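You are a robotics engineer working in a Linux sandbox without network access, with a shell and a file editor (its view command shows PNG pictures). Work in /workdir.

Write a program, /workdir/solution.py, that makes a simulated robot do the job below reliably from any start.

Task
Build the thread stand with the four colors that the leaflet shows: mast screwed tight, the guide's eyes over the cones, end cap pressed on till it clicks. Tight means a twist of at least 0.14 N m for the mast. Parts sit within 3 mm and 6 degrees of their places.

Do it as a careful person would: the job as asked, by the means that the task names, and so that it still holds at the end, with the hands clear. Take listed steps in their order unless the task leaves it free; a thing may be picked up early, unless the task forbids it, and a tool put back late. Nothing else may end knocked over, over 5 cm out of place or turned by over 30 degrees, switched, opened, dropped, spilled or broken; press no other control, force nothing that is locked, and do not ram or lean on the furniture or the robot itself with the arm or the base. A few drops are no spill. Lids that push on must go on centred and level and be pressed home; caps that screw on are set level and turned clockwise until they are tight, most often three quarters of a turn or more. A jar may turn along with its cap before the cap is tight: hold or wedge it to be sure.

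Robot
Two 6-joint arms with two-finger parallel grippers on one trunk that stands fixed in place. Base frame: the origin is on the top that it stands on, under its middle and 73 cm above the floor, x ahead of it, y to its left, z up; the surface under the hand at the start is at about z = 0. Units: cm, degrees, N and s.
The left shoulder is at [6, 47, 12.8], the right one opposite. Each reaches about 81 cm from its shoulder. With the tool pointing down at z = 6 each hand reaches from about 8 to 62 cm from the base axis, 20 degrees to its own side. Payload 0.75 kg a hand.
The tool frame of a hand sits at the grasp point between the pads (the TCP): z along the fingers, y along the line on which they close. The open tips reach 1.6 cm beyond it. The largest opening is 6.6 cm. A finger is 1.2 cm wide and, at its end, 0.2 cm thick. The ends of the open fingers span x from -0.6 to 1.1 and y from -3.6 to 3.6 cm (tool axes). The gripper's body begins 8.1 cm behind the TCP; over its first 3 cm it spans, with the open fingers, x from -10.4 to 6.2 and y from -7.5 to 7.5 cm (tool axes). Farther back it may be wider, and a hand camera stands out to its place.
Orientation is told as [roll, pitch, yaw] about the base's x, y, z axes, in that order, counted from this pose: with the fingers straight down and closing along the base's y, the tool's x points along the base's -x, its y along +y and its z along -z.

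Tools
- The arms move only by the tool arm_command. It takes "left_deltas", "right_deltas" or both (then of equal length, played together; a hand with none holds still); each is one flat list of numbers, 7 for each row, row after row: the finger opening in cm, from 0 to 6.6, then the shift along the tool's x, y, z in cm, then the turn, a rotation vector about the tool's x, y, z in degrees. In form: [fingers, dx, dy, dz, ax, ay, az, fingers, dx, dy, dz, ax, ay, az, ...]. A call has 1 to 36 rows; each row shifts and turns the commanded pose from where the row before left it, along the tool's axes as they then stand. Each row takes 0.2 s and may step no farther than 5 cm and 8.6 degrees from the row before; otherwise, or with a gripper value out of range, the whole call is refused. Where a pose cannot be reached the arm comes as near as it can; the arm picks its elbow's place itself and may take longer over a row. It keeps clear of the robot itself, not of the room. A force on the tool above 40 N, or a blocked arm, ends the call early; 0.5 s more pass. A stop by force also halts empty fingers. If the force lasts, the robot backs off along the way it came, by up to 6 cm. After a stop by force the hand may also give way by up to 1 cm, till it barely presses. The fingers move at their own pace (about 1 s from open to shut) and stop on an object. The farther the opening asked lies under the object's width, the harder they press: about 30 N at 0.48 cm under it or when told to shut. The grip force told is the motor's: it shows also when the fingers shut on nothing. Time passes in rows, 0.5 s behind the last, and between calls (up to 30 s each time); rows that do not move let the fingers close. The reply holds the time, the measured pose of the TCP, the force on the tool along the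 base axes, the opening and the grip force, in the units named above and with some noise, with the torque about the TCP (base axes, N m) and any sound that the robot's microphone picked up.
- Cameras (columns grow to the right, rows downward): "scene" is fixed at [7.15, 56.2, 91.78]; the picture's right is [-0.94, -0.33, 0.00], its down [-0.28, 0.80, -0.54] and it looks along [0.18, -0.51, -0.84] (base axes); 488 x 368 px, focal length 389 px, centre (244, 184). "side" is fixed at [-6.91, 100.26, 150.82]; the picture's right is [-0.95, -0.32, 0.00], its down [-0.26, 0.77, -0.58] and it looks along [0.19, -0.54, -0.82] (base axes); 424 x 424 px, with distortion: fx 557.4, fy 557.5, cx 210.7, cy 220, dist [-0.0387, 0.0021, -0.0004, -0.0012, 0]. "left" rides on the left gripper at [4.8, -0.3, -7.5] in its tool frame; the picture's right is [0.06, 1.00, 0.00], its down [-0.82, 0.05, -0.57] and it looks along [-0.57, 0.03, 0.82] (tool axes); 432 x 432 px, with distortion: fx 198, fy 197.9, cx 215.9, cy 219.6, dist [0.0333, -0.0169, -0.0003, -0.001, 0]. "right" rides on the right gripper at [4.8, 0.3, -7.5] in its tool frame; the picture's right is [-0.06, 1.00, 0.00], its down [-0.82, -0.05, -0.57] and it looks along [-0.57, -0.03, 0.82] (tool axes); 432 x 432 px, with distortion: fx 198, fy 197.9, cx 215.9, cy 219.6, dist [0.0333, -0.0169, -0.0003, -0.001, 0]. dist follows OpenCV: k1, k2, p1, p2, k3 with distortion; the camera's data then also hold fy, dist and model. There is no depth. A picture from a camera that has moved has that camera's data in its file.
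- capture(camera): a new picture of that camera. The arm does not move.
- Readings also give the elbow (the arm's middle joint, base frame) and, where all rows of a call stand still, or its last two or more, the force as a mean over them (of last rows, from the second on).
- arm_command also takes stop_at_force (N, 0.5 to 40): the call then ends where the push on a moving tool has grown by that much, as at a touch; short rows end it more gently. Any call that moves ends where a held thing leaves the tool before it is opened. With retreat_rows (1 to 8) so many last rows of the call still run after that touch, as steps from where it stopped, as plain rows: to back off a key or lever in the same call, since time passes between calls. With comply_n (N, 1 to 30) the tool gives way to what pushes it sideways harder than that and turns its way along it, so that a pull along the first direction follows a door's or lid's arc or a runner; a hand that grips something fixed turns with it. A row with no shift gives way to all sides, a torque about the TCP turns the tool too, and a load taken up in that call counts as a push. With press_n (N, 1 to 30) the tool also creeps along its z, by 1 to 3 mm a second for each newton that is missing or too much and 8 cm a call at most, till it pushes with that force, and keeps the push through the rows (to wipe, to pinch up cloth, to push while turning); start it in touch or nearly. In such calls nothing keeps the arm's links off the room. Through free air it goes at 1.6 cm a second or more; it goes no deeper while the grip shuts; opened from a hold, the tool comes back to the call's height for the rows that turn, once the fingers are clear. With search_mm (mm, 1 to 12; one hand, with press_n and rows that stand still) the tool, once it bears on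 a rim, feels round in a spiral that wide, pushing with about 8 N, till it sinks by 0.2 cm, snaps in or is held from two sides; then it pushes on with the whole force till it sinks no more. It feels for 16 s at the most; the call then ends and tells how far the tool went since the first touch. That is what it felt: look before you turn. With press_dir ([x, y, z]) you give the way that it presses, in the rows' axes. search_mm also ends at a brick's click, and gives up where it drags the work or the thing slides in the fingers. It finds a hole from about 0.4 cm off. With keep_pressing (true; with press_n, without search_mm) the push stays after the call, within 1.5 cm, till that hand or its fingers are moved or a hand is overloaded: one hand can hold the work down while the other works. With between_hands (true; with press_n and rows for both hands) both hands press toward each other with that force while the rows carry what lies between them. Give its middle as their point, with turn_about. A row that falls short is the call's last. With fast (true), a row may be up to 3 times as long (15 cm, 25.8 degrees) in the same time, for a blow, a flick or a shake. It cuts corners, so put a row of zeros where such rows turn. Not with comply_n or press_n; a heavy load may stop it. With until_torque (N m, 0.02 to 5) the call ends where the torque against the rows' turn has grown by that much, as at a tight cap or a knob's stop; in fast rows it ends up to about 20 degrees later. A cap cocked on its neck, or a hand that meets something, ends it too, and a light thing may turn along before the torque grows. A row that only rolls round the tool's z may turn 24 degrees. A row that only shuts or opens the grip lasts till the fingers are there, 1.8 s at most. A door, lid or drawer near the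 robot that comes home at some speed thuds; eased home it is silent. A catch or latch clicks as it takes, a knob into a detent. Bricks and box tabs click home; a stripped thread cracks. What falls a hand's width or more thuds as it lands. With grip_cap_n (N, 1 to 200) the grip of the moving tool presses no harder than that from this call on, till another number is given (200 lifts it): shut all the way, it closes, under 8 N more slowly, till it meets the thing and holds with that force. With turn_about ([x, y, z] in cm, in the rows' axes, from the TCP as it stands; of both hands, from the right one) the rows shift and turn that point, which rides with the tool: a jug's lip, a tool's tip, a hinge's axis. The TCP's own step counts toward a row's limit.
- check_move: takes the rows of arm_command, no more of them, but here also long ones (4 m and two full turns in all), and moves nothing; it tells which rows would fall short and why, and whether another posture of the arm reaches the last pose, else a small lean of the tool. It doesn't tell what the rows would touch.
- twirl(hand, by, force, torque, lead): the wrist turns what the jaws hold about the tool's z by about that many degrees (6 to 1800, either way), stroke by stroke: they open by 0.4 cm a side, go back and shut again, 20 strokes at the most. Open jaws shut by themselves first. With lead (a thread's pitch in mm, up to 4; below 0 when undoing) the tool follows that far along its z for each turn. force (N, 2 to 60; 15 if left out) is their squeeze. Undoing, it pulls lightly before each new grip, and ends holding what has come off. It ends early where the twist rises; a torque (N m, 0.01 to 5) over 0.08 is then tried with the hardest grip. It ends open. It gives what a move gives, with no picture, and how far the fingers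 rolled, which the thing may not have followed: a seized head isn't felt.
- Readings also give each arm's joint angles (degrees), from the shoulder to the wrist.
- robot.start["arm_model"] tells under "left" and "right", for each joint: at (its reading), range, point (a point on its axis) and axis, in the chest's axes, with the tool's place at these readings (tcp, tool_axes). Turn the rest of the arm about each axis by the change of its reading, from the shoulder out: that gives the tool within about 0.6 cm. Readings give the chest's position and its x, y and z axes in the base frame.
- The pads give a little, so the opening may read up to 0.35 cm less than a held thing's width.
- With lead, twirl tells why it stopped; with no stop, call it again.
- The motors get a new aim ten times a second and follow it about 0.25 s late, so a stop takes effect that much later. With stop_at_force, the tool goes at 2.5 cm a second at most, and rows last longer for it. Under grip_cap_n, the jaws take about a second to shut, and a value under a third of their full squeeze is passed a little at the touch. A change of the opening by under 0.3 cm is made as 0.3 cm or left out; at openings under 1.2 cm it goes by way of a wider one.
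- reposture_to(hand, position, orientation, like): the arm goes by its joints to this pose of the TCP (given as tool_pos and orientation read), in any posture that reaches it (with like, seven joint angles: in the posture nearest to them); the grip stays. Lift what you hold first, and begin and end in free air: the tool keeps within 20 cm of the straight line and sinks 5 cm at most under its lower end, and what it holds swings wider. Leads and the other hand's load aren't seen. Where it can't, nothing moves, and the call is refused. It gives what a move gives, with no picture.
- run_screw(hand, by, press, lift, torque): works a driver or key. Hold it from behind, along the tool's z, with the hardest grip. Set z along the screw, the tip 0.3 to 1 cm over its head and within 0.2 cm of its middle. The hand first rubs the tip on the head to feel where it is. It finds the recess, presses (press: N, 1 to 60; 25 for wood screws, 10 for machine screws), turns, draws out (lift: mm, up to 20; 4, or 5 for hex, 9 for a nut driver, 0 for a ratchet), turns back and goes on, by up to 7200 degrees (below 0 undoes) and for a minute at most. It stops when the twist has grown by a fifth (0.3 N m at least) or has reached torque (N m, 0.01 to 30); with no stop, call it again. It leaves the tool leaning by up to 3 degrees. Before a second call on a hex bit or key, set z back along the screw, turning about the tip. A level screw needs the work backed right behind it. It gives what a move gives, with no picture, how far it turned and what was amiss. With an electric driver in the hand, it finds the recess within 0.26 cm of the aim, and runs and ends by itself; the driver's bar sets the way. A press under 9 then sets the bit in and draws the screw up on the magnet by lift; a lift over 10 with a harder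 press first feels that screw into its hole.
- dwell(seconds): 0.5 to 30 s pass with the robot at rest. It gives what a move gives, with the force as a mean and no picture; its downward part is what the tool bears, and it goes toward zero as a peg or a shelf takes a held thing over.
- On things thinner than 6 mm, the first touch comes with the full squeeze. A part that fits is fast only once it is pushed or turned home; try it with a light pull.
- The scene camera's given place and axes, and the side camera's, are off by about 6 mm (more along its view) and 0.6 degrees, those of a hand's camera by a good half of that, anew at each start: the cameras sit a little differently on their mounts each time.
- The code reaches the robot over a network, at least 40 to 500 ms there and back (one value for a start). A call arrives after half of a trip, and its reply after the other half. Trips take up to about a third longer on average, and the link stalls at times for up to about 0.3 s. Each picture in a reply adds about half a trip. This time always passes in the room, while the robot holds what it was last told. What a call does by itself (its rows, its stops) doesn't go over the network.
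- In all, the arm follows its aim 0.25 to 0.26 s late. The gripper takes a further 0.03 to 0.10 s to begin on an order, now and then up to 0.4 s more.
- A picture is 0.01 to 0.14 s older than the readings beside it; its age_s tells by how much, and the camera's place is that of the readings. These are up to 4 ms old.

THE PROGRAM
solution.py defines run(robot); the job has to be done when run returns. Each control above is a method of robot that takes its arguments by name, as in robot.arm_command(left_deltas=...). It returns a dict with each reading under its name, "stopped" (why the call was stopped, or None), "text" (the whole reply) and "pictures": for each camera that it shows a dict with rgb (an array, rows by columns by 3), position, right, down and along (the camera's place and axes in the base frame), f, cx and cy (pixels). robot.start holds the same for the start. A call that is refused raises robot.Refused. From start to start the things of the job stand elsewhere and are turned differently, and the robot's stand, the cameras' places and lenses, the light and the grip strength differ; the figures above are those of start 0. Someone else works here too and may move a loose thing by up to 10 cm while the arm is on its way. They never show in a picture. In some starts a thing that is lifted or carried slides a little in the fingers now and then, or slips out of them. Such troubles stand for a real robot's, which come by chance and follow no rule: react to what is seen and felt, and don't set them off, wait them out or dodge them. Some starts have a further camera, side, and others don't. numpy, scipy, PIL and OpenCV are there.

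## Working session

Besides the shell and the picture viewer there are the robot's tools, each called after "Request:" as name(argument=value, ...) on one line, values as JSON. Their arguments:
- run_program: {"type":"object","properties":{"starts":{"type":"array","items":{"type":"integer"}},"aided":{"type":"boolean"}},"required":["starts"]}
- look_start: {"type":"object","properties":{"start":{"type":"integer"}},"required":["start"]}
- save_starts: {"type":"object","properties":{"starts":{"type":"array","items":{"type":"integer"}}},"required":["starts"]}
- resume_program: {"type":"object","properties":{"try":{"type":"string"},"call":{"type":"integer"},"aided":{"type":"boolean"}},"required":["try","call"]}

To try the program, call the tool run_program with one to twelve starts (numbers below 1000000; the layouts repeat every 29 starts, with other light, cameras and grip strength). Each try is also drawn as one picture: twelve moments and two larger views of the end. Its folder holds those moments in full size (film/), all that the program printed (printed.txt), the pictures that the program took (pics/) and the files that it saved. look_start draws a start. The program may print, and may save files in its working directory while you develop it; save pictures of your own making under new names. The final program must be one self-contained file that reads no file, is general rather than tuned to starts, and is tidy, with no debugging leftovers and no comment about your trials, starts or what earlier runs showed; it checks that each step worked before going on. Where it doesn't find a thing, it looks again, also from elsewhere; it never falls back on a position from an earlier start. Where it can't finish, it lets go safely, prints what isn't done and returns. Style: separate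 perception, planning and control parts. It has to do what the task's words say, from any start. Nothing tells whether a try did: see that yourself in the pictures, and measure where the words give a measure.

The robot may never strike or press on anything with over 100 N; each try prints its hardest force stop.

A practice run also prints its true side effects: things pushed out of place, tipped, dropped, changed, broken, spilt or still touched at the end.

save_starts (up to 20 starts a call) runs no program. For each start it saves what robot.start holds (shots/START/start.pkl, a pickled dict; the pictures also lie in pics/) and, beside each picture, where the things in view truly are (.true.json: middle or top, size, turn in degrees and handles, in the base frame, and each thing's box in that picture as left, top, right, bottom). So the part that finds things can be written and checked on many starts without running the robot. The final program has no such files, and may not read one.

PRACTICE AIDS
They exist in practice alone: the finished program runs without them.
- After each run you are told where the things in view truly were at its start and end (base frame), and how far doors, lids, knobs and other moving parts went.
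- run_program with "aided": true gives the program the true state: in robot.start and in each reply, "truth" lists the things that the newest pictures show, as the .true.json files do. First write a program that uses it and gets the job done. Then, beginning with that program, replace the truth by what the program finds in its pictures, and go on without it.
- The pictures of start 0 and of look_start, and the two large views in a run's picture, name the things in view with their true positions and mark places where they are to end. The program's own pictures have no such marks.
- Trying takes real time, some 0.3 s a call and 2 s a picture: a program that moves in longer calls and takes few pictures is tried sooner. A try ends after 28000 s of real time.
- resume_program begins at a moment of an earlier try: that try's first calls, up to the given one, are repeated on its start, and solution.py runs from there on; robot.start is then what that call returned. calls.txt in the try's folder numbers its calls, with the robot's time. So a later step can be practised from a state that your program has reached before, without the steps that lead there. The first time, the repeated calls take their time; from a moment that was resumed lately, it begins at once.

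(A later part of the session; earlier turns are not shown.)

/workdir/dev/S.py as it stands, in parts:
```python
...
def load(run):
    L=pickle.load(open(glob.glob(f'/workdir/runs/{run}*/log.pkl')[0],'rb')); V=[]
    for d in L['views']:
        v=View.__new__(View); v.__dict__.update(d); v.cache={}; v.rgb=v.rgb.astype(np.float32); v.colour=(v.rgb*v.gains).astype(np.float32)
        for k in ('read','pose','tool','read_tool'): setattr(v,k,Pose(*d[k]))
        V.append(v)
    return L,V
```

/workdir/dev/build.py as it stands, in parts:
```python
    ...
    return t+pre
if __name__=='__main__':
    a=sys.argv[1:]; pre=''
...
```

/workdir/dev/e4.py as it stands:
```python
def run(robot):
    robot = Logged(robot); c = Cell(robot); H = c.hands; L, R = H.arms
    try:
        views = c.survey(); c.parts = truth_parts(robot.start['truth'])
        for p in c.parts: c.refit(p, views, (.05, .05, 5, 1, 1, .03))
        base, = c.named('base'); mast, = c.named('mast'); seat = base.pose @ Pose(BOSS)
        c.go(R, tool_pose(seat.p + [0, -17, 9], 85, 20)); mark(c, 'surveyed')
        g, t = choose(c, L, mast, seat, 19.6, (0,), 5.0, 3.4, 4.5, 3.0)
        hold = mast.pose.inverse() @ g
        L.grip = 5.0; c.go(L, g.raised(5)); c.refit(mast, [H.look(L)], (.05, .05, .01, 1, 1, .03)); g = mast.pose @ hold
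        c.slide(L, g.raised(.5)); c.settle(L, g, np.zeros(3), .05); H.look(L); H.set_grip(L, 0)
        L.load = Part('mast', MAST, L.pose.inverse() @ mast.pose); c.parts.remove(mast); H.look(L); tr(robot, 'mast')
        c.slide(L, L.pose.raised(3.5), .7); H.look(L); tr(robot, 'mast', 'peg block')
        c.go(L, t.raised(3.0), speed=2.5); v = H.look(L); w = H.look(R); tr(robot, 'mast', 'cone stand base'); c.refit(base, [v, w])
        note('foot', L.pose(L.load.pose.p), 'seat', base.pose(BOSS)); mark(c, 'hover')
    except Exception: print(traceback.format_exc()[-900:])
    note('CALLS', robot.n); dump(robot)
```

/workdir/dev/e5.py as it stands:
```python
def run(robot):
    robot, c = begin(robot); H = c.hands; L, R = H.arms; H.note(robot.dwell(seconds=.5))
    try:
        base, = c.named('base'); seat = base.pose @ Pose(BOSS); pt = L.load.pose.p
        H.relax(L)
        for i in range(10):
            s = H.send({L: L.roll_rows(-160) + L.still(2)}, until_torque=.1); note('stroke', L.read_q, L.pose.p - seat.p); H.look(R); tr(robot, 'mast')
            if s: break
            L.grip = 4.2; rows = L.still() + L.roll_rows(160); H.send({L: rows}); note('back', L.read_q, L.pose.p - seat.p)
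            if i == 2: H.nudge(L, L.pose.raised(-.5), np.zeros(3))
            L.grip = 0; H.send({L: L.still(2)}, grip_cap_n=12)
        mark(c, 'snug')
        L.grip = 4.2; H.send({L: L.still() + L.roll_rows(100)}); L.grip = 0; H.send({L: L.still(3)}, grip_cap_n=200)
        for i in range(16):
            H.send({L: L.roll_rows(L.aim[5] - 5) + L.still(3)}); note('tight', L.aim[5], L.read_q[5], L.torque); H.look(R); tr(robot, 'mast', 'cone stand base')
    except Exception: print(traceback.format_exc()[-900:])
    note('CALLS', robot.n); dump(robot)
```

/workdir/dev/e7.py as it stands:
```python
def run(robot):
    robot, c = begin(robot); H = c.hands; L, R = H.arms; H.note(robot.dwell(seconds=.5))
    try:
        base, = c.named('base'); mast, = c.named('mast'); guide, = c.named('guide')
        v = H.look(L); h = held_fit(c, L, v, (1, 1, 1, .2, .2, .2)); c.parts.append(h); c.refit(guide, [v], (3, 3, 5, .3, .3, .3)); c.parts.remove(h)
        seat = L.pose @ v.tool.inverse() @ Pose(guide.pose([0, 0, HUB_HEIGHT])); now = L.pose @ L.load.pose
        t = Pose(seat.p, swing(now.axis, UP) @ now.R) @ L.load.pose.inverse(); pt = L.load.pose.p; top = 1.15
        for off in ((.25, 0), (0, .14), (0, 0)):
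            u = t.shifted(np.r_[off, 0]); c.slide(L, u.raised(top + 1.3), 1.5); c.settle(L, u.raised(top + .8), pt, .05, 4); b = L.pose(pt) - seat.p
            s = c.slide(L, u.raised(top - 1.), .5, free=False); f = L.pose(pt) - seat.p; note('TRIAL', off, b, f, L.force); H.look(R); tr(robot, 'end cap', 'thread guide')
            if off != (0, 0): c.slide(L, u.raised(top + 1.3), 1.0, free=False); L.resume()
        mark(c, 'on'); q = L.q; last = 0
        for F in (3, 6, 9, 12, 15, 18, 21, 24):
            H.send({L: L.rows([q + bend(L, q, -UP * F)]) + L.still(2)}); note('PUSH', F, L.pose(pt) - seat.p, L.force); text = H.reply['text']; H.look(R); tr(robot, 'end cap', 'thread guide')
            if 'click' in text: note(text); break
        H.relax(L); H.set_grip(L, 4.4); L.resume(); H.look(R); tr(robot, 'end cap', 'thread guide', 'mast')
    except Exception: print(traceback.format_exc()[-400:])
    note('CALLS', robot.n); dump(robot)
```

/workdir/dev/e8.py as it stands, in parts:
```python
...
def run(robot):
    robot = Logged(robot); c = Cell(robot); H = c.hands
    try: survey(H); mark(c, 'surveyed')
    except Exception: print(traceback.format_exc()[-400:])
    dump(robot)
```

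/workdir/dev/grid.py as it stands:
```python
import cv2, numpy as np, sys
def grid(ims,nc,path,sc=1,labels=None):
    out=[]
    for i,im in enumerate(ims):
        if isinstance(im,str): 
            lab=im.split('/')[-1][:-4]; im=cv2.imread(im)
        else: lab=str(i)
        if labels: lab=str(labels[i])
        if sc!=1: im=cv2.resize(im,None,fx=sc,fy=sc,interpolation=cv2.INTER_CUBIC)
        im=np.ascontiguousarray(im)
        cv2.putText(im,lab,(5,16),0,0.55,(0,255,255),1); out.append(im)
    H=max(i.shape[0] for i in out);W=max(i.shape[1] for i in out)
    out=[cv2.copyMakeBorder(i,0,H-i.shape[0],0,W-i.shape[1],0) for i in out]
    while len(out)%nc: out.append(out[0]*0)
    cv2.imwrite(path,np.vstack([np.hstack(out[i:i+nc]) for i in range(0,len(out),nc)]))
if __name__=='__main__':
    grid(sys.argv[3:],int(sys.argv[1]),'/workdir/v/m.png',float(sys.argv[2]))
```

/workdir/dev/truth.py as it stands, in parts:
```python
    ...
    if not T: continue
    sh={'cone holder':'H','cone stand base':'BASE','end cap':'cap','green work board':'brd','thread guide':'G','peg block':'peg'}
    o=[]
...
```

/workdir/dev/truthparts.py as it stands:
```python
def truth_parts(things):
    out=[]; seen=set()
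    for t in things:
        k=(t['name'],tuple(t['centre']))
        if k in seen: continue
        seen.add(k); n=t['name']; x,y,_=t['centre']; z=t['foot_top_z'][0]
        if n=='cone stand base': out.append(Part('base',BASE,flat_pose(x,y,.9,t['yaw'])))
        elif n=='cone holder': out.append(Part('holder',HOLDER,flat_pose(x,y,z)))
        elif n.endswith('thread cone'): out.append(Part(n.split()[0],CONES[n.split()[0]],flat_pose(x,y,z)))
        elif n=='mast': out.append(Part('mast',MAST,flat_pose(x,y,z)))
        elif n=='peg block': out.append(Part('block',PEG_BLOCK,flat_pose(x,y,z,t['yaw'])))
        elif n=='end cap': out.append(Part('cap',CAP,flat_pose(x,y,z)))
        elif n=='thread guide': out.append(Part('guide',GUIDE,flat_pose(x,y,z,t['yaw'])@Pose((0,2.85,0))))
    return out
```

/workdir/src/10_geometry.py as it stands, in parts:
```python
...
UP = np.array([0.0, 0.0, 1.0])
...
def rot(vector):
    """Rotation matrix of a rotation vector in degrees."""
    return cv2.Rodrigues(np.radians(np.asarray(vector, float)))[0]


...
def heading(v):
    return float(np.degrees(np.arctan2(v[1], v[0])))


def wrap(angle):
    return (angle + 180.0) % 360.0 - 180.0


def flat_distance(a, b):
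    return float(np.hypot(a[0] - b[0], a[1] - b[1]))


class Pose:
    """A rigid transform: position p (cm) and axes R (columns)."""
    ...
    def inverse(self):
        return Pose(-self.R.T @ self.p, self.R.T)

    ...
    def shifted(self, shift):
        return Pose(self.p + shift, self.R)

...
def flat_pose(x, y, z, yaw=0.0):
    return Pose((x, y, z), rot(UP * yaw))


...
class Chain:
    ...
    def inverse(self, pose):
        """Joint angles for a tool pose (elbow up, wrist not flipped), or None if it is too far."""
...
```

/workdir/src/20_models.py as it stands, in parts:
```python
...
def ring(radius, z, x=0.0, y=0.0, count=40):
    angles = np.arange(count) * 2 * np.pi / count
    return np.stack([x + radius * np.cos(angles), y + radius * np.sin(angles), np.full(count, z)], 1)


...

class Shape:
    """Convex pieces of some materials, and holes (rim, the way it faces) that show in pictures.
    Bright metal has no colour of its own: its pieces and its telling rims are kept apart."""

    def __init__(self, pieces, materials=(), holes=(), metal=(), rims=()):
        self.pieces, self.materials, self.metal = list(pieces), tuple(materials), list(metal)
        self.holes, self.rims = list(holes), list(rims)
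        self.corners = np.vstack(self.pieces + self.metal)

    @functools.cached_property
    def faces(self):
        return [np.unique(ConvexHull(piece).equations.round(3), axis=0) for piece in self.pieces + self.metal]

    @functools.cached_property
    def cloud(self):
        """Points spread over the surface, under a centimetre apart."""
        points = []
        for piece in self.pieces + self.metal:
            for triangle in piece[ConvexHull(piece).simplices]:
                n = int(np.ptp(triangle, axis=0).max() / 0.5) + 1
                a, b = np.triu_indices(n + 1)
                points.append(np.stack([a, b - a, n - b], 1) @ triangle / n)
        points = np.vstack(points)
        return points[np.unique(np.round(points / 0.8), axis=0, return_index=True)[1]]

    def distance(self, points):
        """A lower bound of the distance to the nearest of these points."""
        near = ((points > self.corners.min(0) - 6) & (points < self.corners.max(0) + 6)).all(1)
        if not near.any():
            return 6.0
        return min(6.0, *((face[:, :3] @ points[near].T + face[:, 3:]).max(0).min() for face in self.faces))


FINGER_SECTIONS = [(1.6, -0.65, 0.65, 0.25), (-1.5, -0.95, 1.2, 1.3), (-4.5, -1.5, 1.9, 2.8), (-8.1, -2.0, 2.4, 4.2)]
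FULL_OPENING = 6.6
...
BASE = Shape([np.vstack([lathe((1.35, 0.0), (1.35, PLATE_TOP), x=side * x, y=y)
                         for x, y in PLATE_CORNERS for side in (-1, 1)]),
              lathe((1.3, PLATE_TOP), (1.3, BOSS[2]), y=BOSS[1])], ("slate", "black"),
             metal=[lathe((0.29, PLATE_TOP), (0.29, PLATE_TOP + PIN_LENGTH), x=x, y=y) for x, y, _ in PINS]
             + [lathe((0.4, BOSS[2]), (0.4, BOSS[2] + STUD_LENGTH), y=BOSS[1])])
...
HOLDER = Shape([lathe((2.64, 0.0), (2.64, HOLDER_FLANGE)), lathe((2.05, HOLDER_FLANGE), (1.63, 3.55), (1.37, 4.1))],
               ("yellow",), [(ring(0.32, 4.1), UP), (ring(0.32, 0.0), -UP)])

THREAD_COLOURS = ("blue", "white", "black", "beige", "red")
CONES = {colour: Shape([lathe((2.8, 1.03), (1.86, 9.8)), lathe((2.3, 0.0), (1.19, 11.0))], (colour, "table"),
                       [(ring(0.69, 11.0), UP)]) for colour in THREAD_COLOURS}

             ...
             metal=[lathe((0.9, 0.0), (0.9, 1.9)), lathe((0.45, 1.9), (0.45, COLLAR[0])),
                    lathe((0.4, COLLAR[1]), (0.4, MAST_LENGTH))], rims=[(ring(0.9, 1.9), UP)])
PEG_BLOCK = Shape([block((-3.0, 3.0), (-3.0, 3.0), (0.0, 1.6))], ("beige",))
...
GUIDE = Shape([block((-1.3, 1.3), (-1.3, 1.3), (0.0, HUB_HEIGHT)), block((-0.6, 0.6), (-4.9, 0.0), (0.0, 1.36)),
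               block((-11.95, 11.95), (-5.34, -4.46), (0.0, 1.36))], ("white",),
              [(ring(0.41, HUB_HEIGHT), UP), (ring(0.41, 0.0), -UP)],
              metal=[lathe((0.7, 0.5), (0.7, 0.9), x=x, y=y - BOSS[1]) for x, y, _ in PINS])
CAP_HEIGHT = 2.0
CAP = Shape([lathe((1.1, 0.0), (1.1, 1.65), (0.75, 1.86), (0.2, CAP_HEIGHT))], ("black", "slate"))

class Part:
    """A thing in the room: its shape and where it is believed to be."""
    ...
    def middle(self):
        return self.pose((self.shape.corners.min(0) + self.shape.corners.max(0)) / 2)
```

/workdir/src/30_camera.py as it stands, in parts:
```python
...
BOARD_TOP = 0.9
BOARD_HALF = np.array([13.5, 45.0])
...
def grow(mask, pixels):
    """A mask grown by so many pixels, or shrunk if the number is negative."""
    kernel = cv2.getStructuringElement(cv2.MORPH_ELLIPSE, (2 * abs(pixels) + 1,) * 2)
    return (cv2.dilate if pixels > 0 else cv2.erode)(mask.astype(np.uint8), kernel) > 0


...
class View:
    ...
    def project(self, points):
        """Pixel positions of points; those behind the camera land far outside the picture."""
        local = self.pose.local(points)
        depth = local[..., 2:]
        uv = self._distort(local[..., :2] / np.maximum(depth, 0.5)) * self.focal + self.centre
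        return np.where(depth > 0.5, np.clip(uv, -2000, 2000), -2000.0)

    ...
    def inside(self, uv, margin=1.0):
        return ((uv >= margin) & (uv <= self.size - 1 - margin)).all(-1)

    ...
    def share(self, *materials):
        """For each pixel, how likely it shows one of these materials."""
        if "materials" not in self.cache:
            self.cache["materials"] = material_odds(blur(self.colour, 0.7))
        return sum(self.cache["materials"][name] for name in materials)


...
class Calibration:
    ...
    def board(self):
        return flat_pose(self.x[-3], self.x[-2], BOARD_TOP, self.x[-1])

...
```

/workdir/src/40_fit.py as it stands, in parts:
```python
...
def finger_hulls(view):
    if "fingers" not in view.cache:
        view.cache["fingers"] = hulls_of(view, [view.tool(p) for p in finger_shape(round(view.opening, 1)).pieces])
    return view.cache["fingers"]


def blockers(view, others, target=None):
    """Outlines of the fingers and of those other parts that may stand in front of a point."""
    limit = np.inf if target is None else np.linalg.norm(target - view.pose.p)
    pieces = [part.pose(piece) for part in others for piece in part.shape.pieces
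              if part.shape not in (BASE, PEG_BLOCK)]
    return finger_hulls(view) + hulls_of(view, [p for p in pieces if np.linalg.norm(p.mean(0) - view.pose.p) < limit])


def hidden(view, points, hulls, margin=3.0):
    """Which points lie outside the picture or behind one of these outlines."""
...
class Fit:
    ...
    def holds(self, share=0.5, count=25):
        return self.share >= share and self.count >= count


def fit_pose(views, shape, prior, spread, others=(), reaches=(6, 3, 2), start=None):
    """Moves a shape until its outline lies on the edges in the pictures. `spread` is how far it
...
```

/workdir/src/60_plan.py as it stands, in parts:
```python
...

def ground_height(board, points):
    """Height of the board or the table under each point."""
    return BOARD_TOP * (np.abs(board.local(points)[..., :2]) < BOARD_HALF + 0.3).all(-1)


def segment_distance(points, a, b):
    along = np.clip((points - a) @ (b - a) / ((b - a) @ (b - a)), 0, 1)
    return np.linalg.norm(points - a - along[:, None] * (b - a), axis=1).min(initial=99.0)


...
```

```bash
cd /workdir; python3 - <<'E'
p='src/20_models.py'; s=open(p).read()
s=s.replace('''    Bright metal has no colour of its own: its pieces and its telling rims are kept apart."""

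    def __init__(self, pieces, materials=(), holes=(), metal=(), rims=()):''','''    Bright metal has no colour of its own: its pieces and its telling rims are kept apart.
    `rests` are the tilts at which the thing can lie on level ground."""

    def __init__(self, pieces, materials=(), holes=(), metal=(), rims=(), rests=(0,), spins=False):''')
s=s.replace('''        self.holes, self.rims = list(holes), list(rims)
        self.corners = np.vstack(self.pieces + self.metal)
''','''        self.holes, self.rims, self.rests, self.spins = list(holes), list(rims), rests, spins
        self.corners = np.vstack(self.pieces + self.metal)
        self.middle = (self.corners.min(0) + self.corners.max(0)) / 2
''')
s=s.replace('''        """Points spread over the surface, under a centimetre apart."""
        points = []
        for piece in self.pieces + self.metal:
            for triangle in piece[ConvexHull(piece).simplices]:
                n = int(np.ptp(triangle, axis=0).max() / 0.5) + 1
                a, b = np.triu_indices(n + 1)
                points.append(np.stack([a, b - a, n - b], 1) @ triangle / n)
        points = np.vstack(points)
        return points[np.unique(np.round(points / 0.8), axis=0, return_index=True)[1]]
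''','''        return surface(self.pieces + self.metal)

    @functools.cached_property
    def skin(self):
        """Points on the coloured surface."""
        return surface(self.pieces)
''')
s=s.replace('''class Shape:''','''def surface(pieces):
    """Points spread over convex pieces, under a centimetre apart."""
    points = []
    for piece in pieces:
        for triangle in piece[ConvexHull(piece).simplices]:
            n = int(np.ptp(triangle, axis=0).max() / 0.5) + 1
            a, b = np.triu_indices(n + 1)
            points.append(np.stack([a, b - a, n - b], 1) @ triangle / n)
    points = np.vstack(points)
    return points[np.unique(np.round(points / 0.8), axis=0, return_index=True)[1]]


class Shape:''')
s=s.replace('''[(ring(0.32, 4.1), UP), (ring(0.32, 0.0), -UP)])''','''[(ring(0.32, 4.1), UP), (ring(0.32, 0.0), -UP)], rests=(0, 108, 180), spins=True)''')
s=s.replace('''[(ring(0.69, 11.0), UP)]) for colour''','''[(ring(0.69, 11.0), UP)], rests=(0, 96), spins=True) for colour''')
s=s.replace('''rims=[(ring(0.9, 1.9), UP)])''','''rims=[(ring(0.9, 1.9), UP)], spins=True)''')
s=s.replace('''(0.2, CAP_HEIGHT))], ("black", "slate"))''','''(0.2, CAP_HEIGHT))], ("black", "slate"),
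            rests=(0, 90, 180), spins=True)''')
s=s.replace("return self.pose((self.shape.corners.min(0) + self.shape.corners.max(0)) / 2)","return self.pose(self.shape.middle)")
open(p,'w').write(s)
p='src/60_plan.py'; s=open(p).read()
i=s.index('def ground_height'); j=s.index('def segment_distance')
open(p,'w').write(s[:i]+s[j:])
E
cat > src/50_find.py <<'E'
# ======================================================================================
# Perception: finding things
# ======================================================================================
def ground_height(board, points):
    """Height of the board or the table under each point."""
    return BOARD_TOP * (np.abs(board.local(points)[..., :2]) < BOARD_HALF + 0.3).all(-1)


def clear_pixels(view, others=()):
    """Which pixels show neither the fingers nor one of these parts."""
    mask = np.ones(view.rgb.shape[:2], np.uint8)
    for corners, _ in blockers(view, others):
        sides = np.linspace(corners, np.roll(corners, -1, 0), 8, axis=1).reshape(-1, 2) / view.focal[0]
        outline = view.project(view.pose(np.c_[sides, np.ones(len(sides))]))
        cv2.fillPoly(mask, [np.round(outline).astype(np.int32)], 0)
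    return grow(mask, -3)


class MaterialMap:
    """For a grid of places at any height: how well the pictures agree that a material is there."""
    STEP = 0.7

    def __init__(self, views, low, high, others=()):
        self.views, self.clear = views, [clear_pixels(view, others) for view in views]
        self.grid = np.stack(np.meshgrid(*(np.arange(a, b, self.STEP) for a, b in zip(low, high)), indexing="ij"), -1)
        self.pixels, self.maps = {}, {}

    def _sights(self, z):
        if z not in self.pixels:
            points = np.dstack([self.grid, np.full(self.grid.shape[:2], z)])
            self.pixels[z] = []
            for view, clear in zip(self.views, self.clear):
                uv = view.project(points)
                u, v = np.moveaxis(np.clip(np.round(uv), 0, view.size - 1).astype(np.int16), -1, 0)
                far = np.linalg.norm(points - view.pose.p, axis=-1)
                weight = view.inside(uv) * clear[v, u] * np.clip(1.6 - far / 45, 0, 1)
                self.pixels[z].append((v, u, weight.astype(np.float32)))
        return self.pixels[z]

    def level(self, materials, z):
        key = (materials, round(z / self.STEP) * self.STEP)
        if key not in self.maps:
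            sights = self._sights(key[1])
            seen = sum(view.share(*materials)[v, u] * weight for view, (v, u, weight) in zip(self.views, sights))
            self.maps[key] = seen / (sum(weight for _, _, weight in sights) + 0.15)
        return self.maps[key]

    def match(self, materials, points):
        """For each place of the grid, the mean agreement at these points when shifted there."""
        total = np.zeros(self.grid.shape[:2], np.float32)
        for x, y, z in points:
            shift = np.array([[1, 0, -y / self.STEP], [0, 1, -x / self.STEP]])
            total += cv2.warpAffine(self.level(materials, z), shift, total.shape[::-1], flags=cv2.INTER_NEAREST)
        return total / len(points)


def rest_poses(shape):
    """The ways in which a shape can lie on level ground, with its middle over the origin."""
    for tilt in shape.rests:
        for yaw in [0] if shape.spins and tilt % 180 == 0 else range(0, 360, 20 if shape.spins else 6):
            turn = rot(UP * yaw) @ rot([0, tilt, 0])
            yield Pose(-np.r_[(turn @ shape.middle)[:2], (shape.corners @ turn[2]).min()], turn)


def guesses(chart, shape, floor, count):
    """The likeliest places of a shape, each with its likeliest poses."""
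    materials = tuple(name for name in shape.materials if name != "table")
    skin = shape.skin[::len(shape.skin) // 70 + 1]
    poses, scores = list(rest_poses(shape)), []
    for pose in poses:
        points = pose(skin)
        around = np.vstack([points + 1.6 * way for way in ring(1.0, 0.0, count=6)])
        around = around[shape.distances(pose.local(around)) > 1.1]
        around = around[::len(around) // 40 + 1]
        score = np.zeros(floor.shape)
        for z in np.unique(floor):
            agreement = chart.match(materials, points + UP * z) - 0.6 * chart.match(materials, around + UP * z)
            score[floor == z] = agreement[floor == z]
        scores.append(score)
    scores, found = np.array(scores), []
    tilts = np.array([round(pose.tilt) for pose in poses])
    while len(found) < count and scores.max() > 0.1:
        place = np.unravel_index(scores.argmax(), scores.shape)[1:]
        near = np.linalg.norm(chart.grid - chart.grid[place], axis=-1) < 3.5
        local, options = scores[:, near], []
        for _ in range(3):
            k, i = np.unravel_index(local.argmax(), local.shape)
            if local[k, i] > 0.6 * scores.max():
                options.append(poses[k].shifted(np.r_[chart.grid[near][i], floor[near][i]]))
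            local[(tilts == tilts[k]) & [abs(wrap(heading(p.R[:, 1]) - heading(poses[k].R[:, 1]))) < 70 for p in poses]] = -1
        scores[:, near] = -1
        found.append(options)
    return found


def rest_spread(shape, pose, board, reach=1.0):
    """How far a resting thing may be from a guessed pose. On level ground it can't tilt or sink."""
    corners = pose(shape.corners)
    foot = corners[corners[:, 2] < corners[:, 2].min() + 1.0]
    ground = ground_height(board, np.vstack([foot + way for way in ring(0.4, 0.0, count=4)]))
    if pose.tilt < 1 and np.ptp(ground) == 0 and abs(corners[:, 2].min() - ground[0]) < 0.15:
        return 0.05, 0.05, 0.05 if shape.spins else 5, reach, reach, 0.03
    tilt = 3 if shape is BASE else 12
    return tilt, tilt, 10, reach, reach, 0.5


def nearest_views(views, point, count):
    """The views that show a point best."""
    point = np.asarray(point, float)
    seeing = [view for view in views if not hidden(view, point[None], finger_hulls(view), 0.0)[0]]
    return sorted(seeing, key=lambda view: np.linalg.norm(view.pose.p - point))[:count]


def find_parts(chart, board, shape, count, others=(), floor=None):
    """Fits of up to `count` things of a shape, the best first."""
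    if floor is None:
        floor = ground_height(board, np.dstack([chart.grid, chart.grid[..., :1] * 0]))
    fits = []
    for options in guesses(chart, shape, floor, count + 3):
        views = nearest_views(chart.views, options[0](shape.skin.mean(0)), 7)
        tries = [fit_pose(views, shape, pose, rest_spread(shape, pose, board), others, (8, 5, 3, 2)) for pose in options]
        best = max(tries, key=lambda fit: fit.share)
        if best.holds() and all(flat_distance(best.pose(shape.middle), fit.pose(shape.middle)) > 3 for fit in fits):
            fits.append(best)
        if sum(fit.share > 0.7 for fit in fits) >= count:
            break
    return sorted(fits, key=lambda fit: -fit.share)[:count]
E
python3 - <<'E'
p='/workdir/src/20_models.py'; s=open(p).read()
i=s.index('    def distance(self, points):'); j=s.index('FINGER_SECTIONS')
s=s[:i]+'''    def distances(self, points):
        """For each point, a lower bound of its distance; negative inside."""
        return np.min([(face[:, :3] @ points.T + face[:, 3:]).max(0) for face in self.faces], axis=0)

    def distance(self, points):
        """The least of these distances, up to 6 cm."""
        near = ((points > self.corners.min(0) - 6) & (points < self.corners.max(0) + 6)).all(1)
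        return self.distances(points[near]).min(initial=6.0)


'''+s[j:]
open(p,'w').write(s)
p='/workdir/src/30_camera.py'; s=open(p).read()
s=s.replace('''        return sum(self.cache["materials"][name] for name in materials)''','''        if materials not in self.cache:
            self.cache[materials] = sum(self.cache["materials"][name] for name in materials)
        return self.cache[materials]''')
open(p,'w').write(s)
E
cat > dev/t17.py <<'E'
from S import *
import json
def truth(s):
    T={}
    for f in glob.glob(f'/workdir/shots/{s%29}/**/*.true.json',recursive=True):
        d=json.load(open(f)); d=d if isinstance(d,list) else d.get('things',d)
        for t in d: T[(t['name'],tuple(t['centre']))]=t
    return list(T.values())
KINDS=[('cone stand base',BASE,1),('thread guide',GUIDE,1),('cone holder',HOLDER,4),('end cap',CAP,1),('peg block',PEG_BLOCK,1)]+[(c+' thread cone',CONES[c],1) for c in THREAD_COLOURS]
if __name__=='__main__':
  for s in map(int,sys.argv[1:]):
    L,V=load(f'021_start{s}'); x=L['marks']['surveyed'][1]['cal'][0]; board=flat_pose(x[-3],x[-2],.9,x[-1]); T=truth(s)
    tb=[t for t in T if t['name']=='green work board'][0]; TB=flat_pose(*tb['centre'][:2],.9,0)
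    t0=time.time(); chart=MaterialMap(V,(8,board.p[1]-62),(54,board.p[1]+62)); out=[]; parts=[]
    for n,sh,k in KINDS:
        F=find_parts(chart,board,sh,k,parts); tt=[t for t in T if t['name']==n]
        if len(F)<k: out.append('MISSING '+n)
        for f in F:
            parts.append(Part(n,sh,f.pose)); m=(TB@board.inverse()@f.pose)(sh.middle); t=min(tt,key=lambda t:np.linalg.norm(t['centre']-m)); e=np.linalg.norm((t['centre']-m)[:2])
            out.append('%s %.2f'%(n.replace('cone ','').replace('stand ','').replace('thread ','')[:5],f.share)+(' e%.1f'%e if e>.6 else '')+(' t%.1f/%d'%(f.pose.tilt,t['tilt']) if f.pose.tilt>.5 or t['tilt'] else ''))
    print(s,'%.0fs'%(time.time()-t0),'|'.join(out))
E
(python3 dev/t17.py 58 60 61 64 65 66 > /tmp/a.txt 2>&1 & python3 dev/t17.py 71 74 77 81 85 86 > /tmp/b.txt 2>&1; wait); cat /tmp/a.txt /tmp/b.txt
```

```text
58 7s base 0.93 t7.2/6|guide 0.68|holde 0.77|holde 0.75|holde 0.75|holde 0.70|MISSING end cap|peg b 0.79|blue  0.71|white 0.96|MISSING black thread cone|beige 0.76|red c 0.86
60 6s base 0.89 t5.4/3|guide 0.73 t0.6/0|holde 0.88|holde 0.87|holde 0.74|holde 0.73|MISSING end cap|peg b 0.63|blue  0.87|MISSING white thread cone|MISSING black thread cone|beige 0.77|red c 0.88
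61 6s base 0.93|guide 0.71|holde 0.85|holde 0.77|holde 0.73|holde 0.73|MISSING end cap|peg b 0.81|blue  0.64|white 0.95|MISSING black thread cone|beige 0.75|red c 0.82
64 6s base 0.98 t5.9/4|guide 0.67|holde 0.77|holde 0.76|holde 0.75|holde 0.72|MISSING end cap|peg b 0.82|blue  0.75|white 0.96|MISSING black thread cone|beige 0.77|red c 0.87
65 7s base 0.58 t6.7/2|guide 0.61 e2.1 t18.5/0|MISSING cone holder|end c 0.66 e1.1 t174.5/0|MISSING peg block|blue  0.55|white 0.75|MISSING black thread cone|beige 0.72|red c 0.79
66 7s base 0.95|guide 0.59|holde 0.80|holde 0.76 t15.2/15|holde 0.75|holde 0.72|MISSING end cap|peg b 0.78|blue  0.68|white 0.93|MISSING black thread cone|beige 0.77|red c 0.71
71 7s base 0.98|guide 0.78|holde 0.78|holde 0.76|holde 0.74|holde 0.73|MISSING end cap|peg b 0.80|MISSING blue thread cone|white 0.98|MISSING black thread cone|beige 0.68|red c 0.80
74 6s base 0.97|guide 0.79|holde 0.80|holde 0.77|holde 0.73|holde 0.73|MISSING end cap|peg b 0.74|blue  0.61|white 0.96|MISSING black thread cone|beige 0.73|red c 0.82
77 6s base 0.91 t0.6/0|guide 0.74|holde 0.74|holde 0.74|holde 0.74|holde 0.71|MISSING end cap|peg b 0.80|MISSING blue thread cone|white 0.75|MISSING black thread cone|beige 0.76|red c 0.85
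81 7s base 0.85 t0.6/0|guide 0.73|holde 0.78|holde 0.73|holde 0.72 t1.0/0|holde 0.67|MISSING end cap|peg b 0.70|blue  0.66|white 0.97|MISSING black thread cone|beige 0.67|red c 0.76
85 6s base 0.96|guide 0.76|holde 0.80|holde 0.76|holde 0.74|holde 0.72|MISSING end cap|peg b 0.74|blue  0.65|white 0.95|MISSING black thread cone|beige 0.72|red c 0.83
86 7s base 0.98|guide 0.74|holde 0.82|holde 0.79|holde 0.75|holde 0.69|MISSING end cap|peg b 0.65|blue  0.80|MISSING white thread cone|MISSING black thread cone|beige 0.73|red c 0.83
```

```bash
cd /workdir; ls; ls src dev; wc -l src/*; cat src/00_head.py src/10_geometry.py src/20_models.py
```

```text
dev
pics
runs
shots
solution.py
src
start0
v
dev:
S.py
board.py
build.py
cell0.py
e1.py
e2.py
e3.py
e4.py
e5.py
e6.py
e7.py
e8.py
ecommon.py
gaps.py
geo.py
grid.py
gridfit.py
kin.py
leaf0.py
mont.py
n.sh
poses.pkl
probe_lib.py
rec.py
shapefit.py
showcaps.py
t1.py
t10.py
t11.py
t12.py
t13.py
t14.py
t15.py
t16.py
t17.py
t2.py
t3.py
t4.py
t5.py
t6.py
t7.py
t8.py
t9.py
truth.py
truthparts.py

src:
00_head.py
10_geometry.py
20_models.py
30_camera.py
40_fit.py
50_find.py
60_plan.py
70_control.py
   14 src/00_head.py
  165 src/10_geometry.py
  124 src/20_models.py
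  348 src/30_camera.py
  145 src/40_fit.py
  127 src/50_find.py
  114 src/60_plan.py
  168 src/70_control.py
 1205 total
"""Builds the four-cone thread stand that the leaflet shows."""
import copy
import functools
import itertools

import cv2
import numpy as np
from scipy import ndimage
from scipy.spatial import ConvexHull
from scipy.spatial.transform import Rotation


class Trouble(Exception):
    """A step that did not work out."""
# ======================================================================================
# Geometry
# ======================================================================================
UP = np.array([0.0, 0.0, 1.0])
TOOL_DOWN = np.diag([-1.0, 1.0, -1.0])


def unit(v):
    v = np.asarray(v, float)
    return v / np.maximum(np.linalg.norm(v, axis=-1, keepdims=True), 1e-12)


def cross(a, b):
    return a[..., [1, 2, 0]] * b[..., [2, 0, 1]] - a[..., [2, 0, 1]] * b[..., [1, 2, 0]]


def rot(vector):
    """Rotation matrix of a rotation vector in degrees."""
    return cv2.Rodrigues(np.radians(np.asarray(vector, float)))[0]


def rotvec(matrix):
    """Rotation vector, in degrees, of a rotation matrix."""
    return np.degrees(Rotation.from_matrix(matrix).as_rotvec())


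def angle_between(a, b):
    return float(np.degrees(np.arctan2(np.linalg.norm(cross(a, b)), np.dot(a, b))))


def angle_about(axis, a, b):
    """The signed angle from a to b, seen along an axis."""
    return float(np.degrees(np.arctan2(axis @ cross(a, b), a @ b - (a @ axis) * (b @ axis))))


def swing(a, b):
    """The smallest rotation that takes direction a to direction b."""
    axis = cross(unit(a), unit(b))
    if np.linalg.norm(axis) < 1e-9:
        axis = cross(unit(a), unit([0.6, 0.8, 0.1]))
    return rot(unit(axis) * angle_between(a, b))


def heading(v):
    return float(np.degrees(np.arctan2(v[1], v[0])))


def wrap(angle):
    return (angle + 180.0) % 360.0 - 180.0


def flat_distance(a, b):
    return float(np.hypot(a[0] - b[0], a[1] - b[1]))


class Pose:
    """A rigid transform: position p (cm) and axes R (columns)."""

    def __init__(self, p=(0.0, 0.0, 0.0), R=None):
        self.p = np.array(p, float)
        self.R = np.eye(3) if R is None else np.array(R, float)

    def __matmul__(self, other):
        return Pose(self.p + self.R @ other.p, self.R @ other.R)

    def __call__(self, points):
        return np.asarray(points, float) @ self.R.T + self.p

    def inverse(self):
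        return Pose(-self.R.T @ self.p, self.R.T)

    def local(self, points):
        return (np.asarray(points, float) - self.p) @ self.R

    def shifted(self, shift):
        return Pose(self.p + shift, self.R)

    def raised(self, height):
        return Pose(self.p + UP * height, self.R)

    def turned(self, vector, about=None):
        """Turned by a rotation vector (base axes) about a point, by default its own."""
        about = self.p if about is None else about
        turn = rot(vector)
        return Pose(about + turn @ (self.p - about), turn @ self.R)

    def toward(self, other, share):
        return Pose(self.p + share * (other.p - self.p), self.R @ rot(share * rotvec(self.R.T @ other.R)))

    @property
    def axis(self):
        return self.R[:, 2]

    @property
    def tilt(self):
        return angle_between(self.axis, UP)

    @property
    def yaw(self):
        return heading(self.R[:, 0])


def flat_pose(x, y, z, yaw=0.0):
    return Pose((x, y, z), rot(UP * yaw))


def tool_pose(position, yaw, lean=0.0):
    """Fingers down, leaning by `lean` degrees toward the direction `yaw`."""
    return Pose(position, rot(UP * yaw) @ rot([0.0, -lean, 0.0]) @ TOOL_DOWN)


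class Chain:
    """Kinematics of one arm in the frame of its readings."""
    JOINTS = [0, 1, 3, 4, 5, 6]

    def __init__(self, start, hand):
        model = start["arm_model"][hand]
        chest = Pose(start["chest position"], np.array(start["chest axes"]).T)
        self.home = np.array(model["at"])[self.JOINTS]
        self.limits = np.array(model["range"])[self.JOINTS]
        self.points = chest(np.array(model["point"])[self.JOINTS])
        self.axes = unit(np.array(model["axis"])[self.JOINTS] @ chest.R.T)
        u, _, vt = np.linalg.svd(np.array(model["tool_axes"]).T)
        self.tool = chest @ Pose(model["tcp"], u @ vt)
        self.shoulder = self.points[1]
        self.wrist = self.tool.local(self.points[4])

    @staticmethod
    def screws(axes, points, angles):
        """The motion made by turning about each axis in turn, and the axes as it leaves them."""
        R, p = np.eye(3), np.zeros(3)
        new_axes, new_points = np.empty((6, 3)), np.empty((6, 3))
        for j in range(6):
            new_axes[j], new_points[j] = R @ axes[j], R @ points[j] + p
            turn = rot(axes[j] * angles[j])
            p, R = p + R @ (points[j] - turn @ points[j]), R @ turn
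        return Pose(p, R), new_axes, new_points

    def forward(self, q):
        motion, axes, points = self.screws(self.axes, self.points, q - self.home)
        return motion @ self.tool, axes, points

    def inverse(self, pose):
        """Joint angles for a tool pose (elbow up, wrist not flipped), or None if it is too far."""
        waist, lift, bend, twist, pitch, roll = self.axes
        upper, fore = self.points[2] - self.shoulder, self.points[4] - self.points[2]
        goal = pose(self.wrist) - self.shoulder
        cosine = (goal @ goal - upper @ upper - fore @ fore) / (2 * np.sqrt((upper @ upper) * (fore @ fore)))
        if abs(cosine) >= 1:
            return None
        turn = np.zeros(6)
        bent, pitched = angle_about(bend, upper, fore), angle_about(pitch, twist, roll)
        turn[0] = angle_about(waist, upper + fore, goal)
        turn[2] = np.sign(bent) * np.degrees(np.arccos(cosine)) - bent
        turn[1] = angle_about(lift, upper + rot(bend * turn[2]) @ fore, rot(-waist * turn[0]) @ goal)
        rest = (rot(waist * turn[0]) @ rot(lift * turn[1]) @ rot(bend * turn[2])).T @ pose.R @ self.tool.R.T
        turn[4] = np.sign(pitched) * angle_between(twist, rest @ roll) - pitched
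        turn[3] = angle_about(twist, rot(pitch * turn[4]) @ roll, rest @ roll)
        turn[5] = angle_about(roll, pitch, (rot(twist * turn[3]) @ rot(pitch * turn[4])).T @ rest @ pitch)
        return wrap(self.home + turn)

    @staticmethod
    def jacobian(axes, points, point):
        """Turn (degrees) and shift (cm) of a point on the tool for a degree of each joint."""
        return np.vstack([axes.T, np.radians(cross(axes, point - points)).T])
# ======================================================================================
# What the parts and the hands look like (cm, each in its own frame, z up from its foot)
# ======================================================================================
def ring(radius, z, x=0.0, y=0.0, count=40):
    angles = np.arange(count) * 2 * np.pi / count
    return np.stack([x + radius * np.cos(angles), y + radius * np.sin(angles), np.full(count, z)], 1)


def lathe(*profile, x=0.0, y=0.0):
    """Points of a convex body of revolution, from (radius, z) pairs."""
    return np.vstack([ring(radius, z, x, y) for radius, z in profile])


def block(xs, ys, zs):
    return np.array(list(itertools.product(xs, ys, zs)), float)


def surface(pieces):
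    """Points spread over convex pieces, under a centimetre apart."""
    points = []
    for piece in pieces:
        for triangle in piece[ConvexHull(piece).simplices]:
            n = int(np.ptp(triangle, axis=0).max() / 0.5) + 1
            a, b = np.triu_indices(n + 1)
            points.append(np.stack([a, b - a, n - b], 1) @ triangle / n)
    points = np.vstack(points)
    return points[np.unique(np.round(points / 0.8), axis=0, return_index=True)[1]]


class Shape:
    """Convex pieces of some materials, and holes (rim, the way it faces) that show in pictures.
    Bright metal has no colour of its own: its pieces and its telling rims are kept apart.
    `rests` are the tilts at which the thing can lie on level ground."""

    def __init__(self, pieces, materials=(), holes=(), metal=(), rims=(), rests=(0,), spins=False):
        self.pieces, self.materials, self.metal = list(pieces), tuple(materials), list(metal)
        self.holes, self.rims, self.rests, self.spins = list(holes), list(rims), rests, spins
        self.corners = np.vstack(self.pieces + self.metal)
        self.middle = (self.corners.min(0) + self.corners.max(0)) / 2

    def faces(self):
        return [np.unique(ConvexHull(piece).equations.round(3), axis=0) for piece in self.pieces + self.metal]

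    def cloud(self):
        return surface(self.pieces + self.metal)

    def skin(self):
        """Points on the coloured surface."""
        return surface(self.pieces)

    def distances(self, points):
        """For each point, a lower bound of its distance; negative inside."""
        return np.min([(face[:, :3] @ points.T + face[:, 3:]).max(0) for face in self.faces], axis=0)

    def distance(self, points):
        """The least of these distances, up to 6 cm."""
        near = ((points > self.corners.min(0) - 6) & (points < self.corners.max(0) + 6)).all(1)
        return self.distances(points[near]).min(initial=6.0)


FINGER_SECTIONS = [(1.6, -0.65, 0.65, 0.25), (-1.5, -0.95, 1.2, 1.3), (-4.5, -1.5, 1.9, 2.8), (-8.1, -2.0, 2.4, 4.2)]
FULL_OPENING = 6.6


@functools.lru_cache(maxsize=None)
def finger_shape(opening):
    """The two fingers in the tool's frame."""
    return Shape([np.vstack([block((x0, x1), side * (opening / 2 + np.array([0.0, thick])), (z,))
                             for z, x0, x1, thick in FINGER_SECTIONS]) for side in (-1, 1)])


HAND_BODY = Shape([block((-3.5, 3.5), (-7.5, 7.5), (-12.5, -8.1)), block((-10.5, 0.0), (-2.8, 2.8), (-14.0, -8.1)),
                   block((0.0, 6.3), (-2.5, 2.5), (-11.0, -7.0)), block((-3.8, 3.8), (-3.8, 3.8), (-23.0, -12.0))])

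PLATE_TOP = 1.5
PINS = np.array([(u, -2.55, PLATE_TOP) for u in (-11.25, -3.75, 3.75, 11.25)])
PIN_LENGTH = 6.3
BOSS = np.array([0.0, 3.75, 2.5])
STUD_LENGTH = 1.7
PLATE_CORNERS = [(13.65, -4.55), (13.65, -0.05), (2.73, 4.52)]
BASE = Shape([np.vstack([lathe((1.35, 0.0), (1.35, PLATE_TOP), x=side * x, y=y)
                         for x, y in PLATE_CORNERS for side in (-1, 1)]),
              lathe((1.3, PLATE_TOP), (1.3, BOSS[2]), y=BOSS[1])], ("slate", "black"),
             metal=[lathe((0.29, PLATE_TOP), (0.29, PLATE_TOP + PIN_LENGTH), x=x, y=y) for x, y, _ in PINS]
             + [lathe((0.4, BOSS[2]), (0.4, BOSS[2] + STUD_LENGTH), y=BOSS[1])])

HOLDER_FLANGE = 0.4
HOLDER = Shape([lathe((2.64, 0.0), (2.64, HOLDER_FLANGE)), lathe((2.05, HOLDER_FLANGE), (1.63, 3.55), (1.37, 4.1))],
               ("yellow",), [(ring(0.32, 4.1), UP), (ring(0.32, 0.0), -UP)], rests=(0, 108, 180), spins=True)

THREAD_COLOURS = ("blue", "white", "black", "beige", "red")
CONES = {colour: Shape([lathe((2.8, 1.03), (1.86, 9.8)), lathe((2.3, 0.0), (1.19, 11.0))], (colour, "table"),
                       [(ring(0.69, 11.0), UP)], rests=(0, 96), spins=True) for colour in THREAD_COLOURS}

COLLAR = (18.25, 19.95)
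MAST_LENGTH = 22.5
MAST = Shape([lathe((1.25, COLLAR[0]), (1.25, COLLAR[1]))], ("black", "slate"),
             metal=[lathe((0.9, 0.0), (0.9, 1.9)), lathe((0.45, 1.9), (0.45, COLLAR[0])),
                    lathe((0.4, COLLAR[1]), (0.4, MAST_LENGTH))], rims=[(ring(0.9, 1.9), UP)], spins=True)
PEG_BLOCK = Shape([block((-3.0, 3.0), (-3.0, 3.0), (0.0, 1.6))], ("beige",))

HUB_HEIGHT = 1.4
GUIDE = Shape([block((-1.3, 1.3), (-1.3, 1.3), (0.0, HUB_HEIGHT)), block((-0.6, 0.6), (-4.9, 0.0), (0.0, 1.36)),
               block((-11.95, 11.95), (-5.34, -4.46), (0.0, 1.36))], ("white",),
              [(ring(0.41, HUB_HEIGHT), UP), (ring(0.41, 0.0), -UP)],
              metal=[lathe((0.7, 0.5), (0.7, 0.9), x=x, y=y - BOSS[1]) for x, y, _ in PINS])

CAP_HEIGHT = 2.0
CAP = Shape([lathe((1.1, 0.0), (1.1, 1.65), (0.75, 1.86), (0.2, CAP_HEIGHT))], ("black", "slate"),
            rests=(0, 90, 180), spins=True)


class Part:
    """A thing in the room: its shape and where it is believed to be."""

    def __init__(self, name, shape, pose):
        self.name, self.shape, self.pose = name, shape, pose

    @property
    def middle(self):
        return self.pose(self.shape.middle)
```

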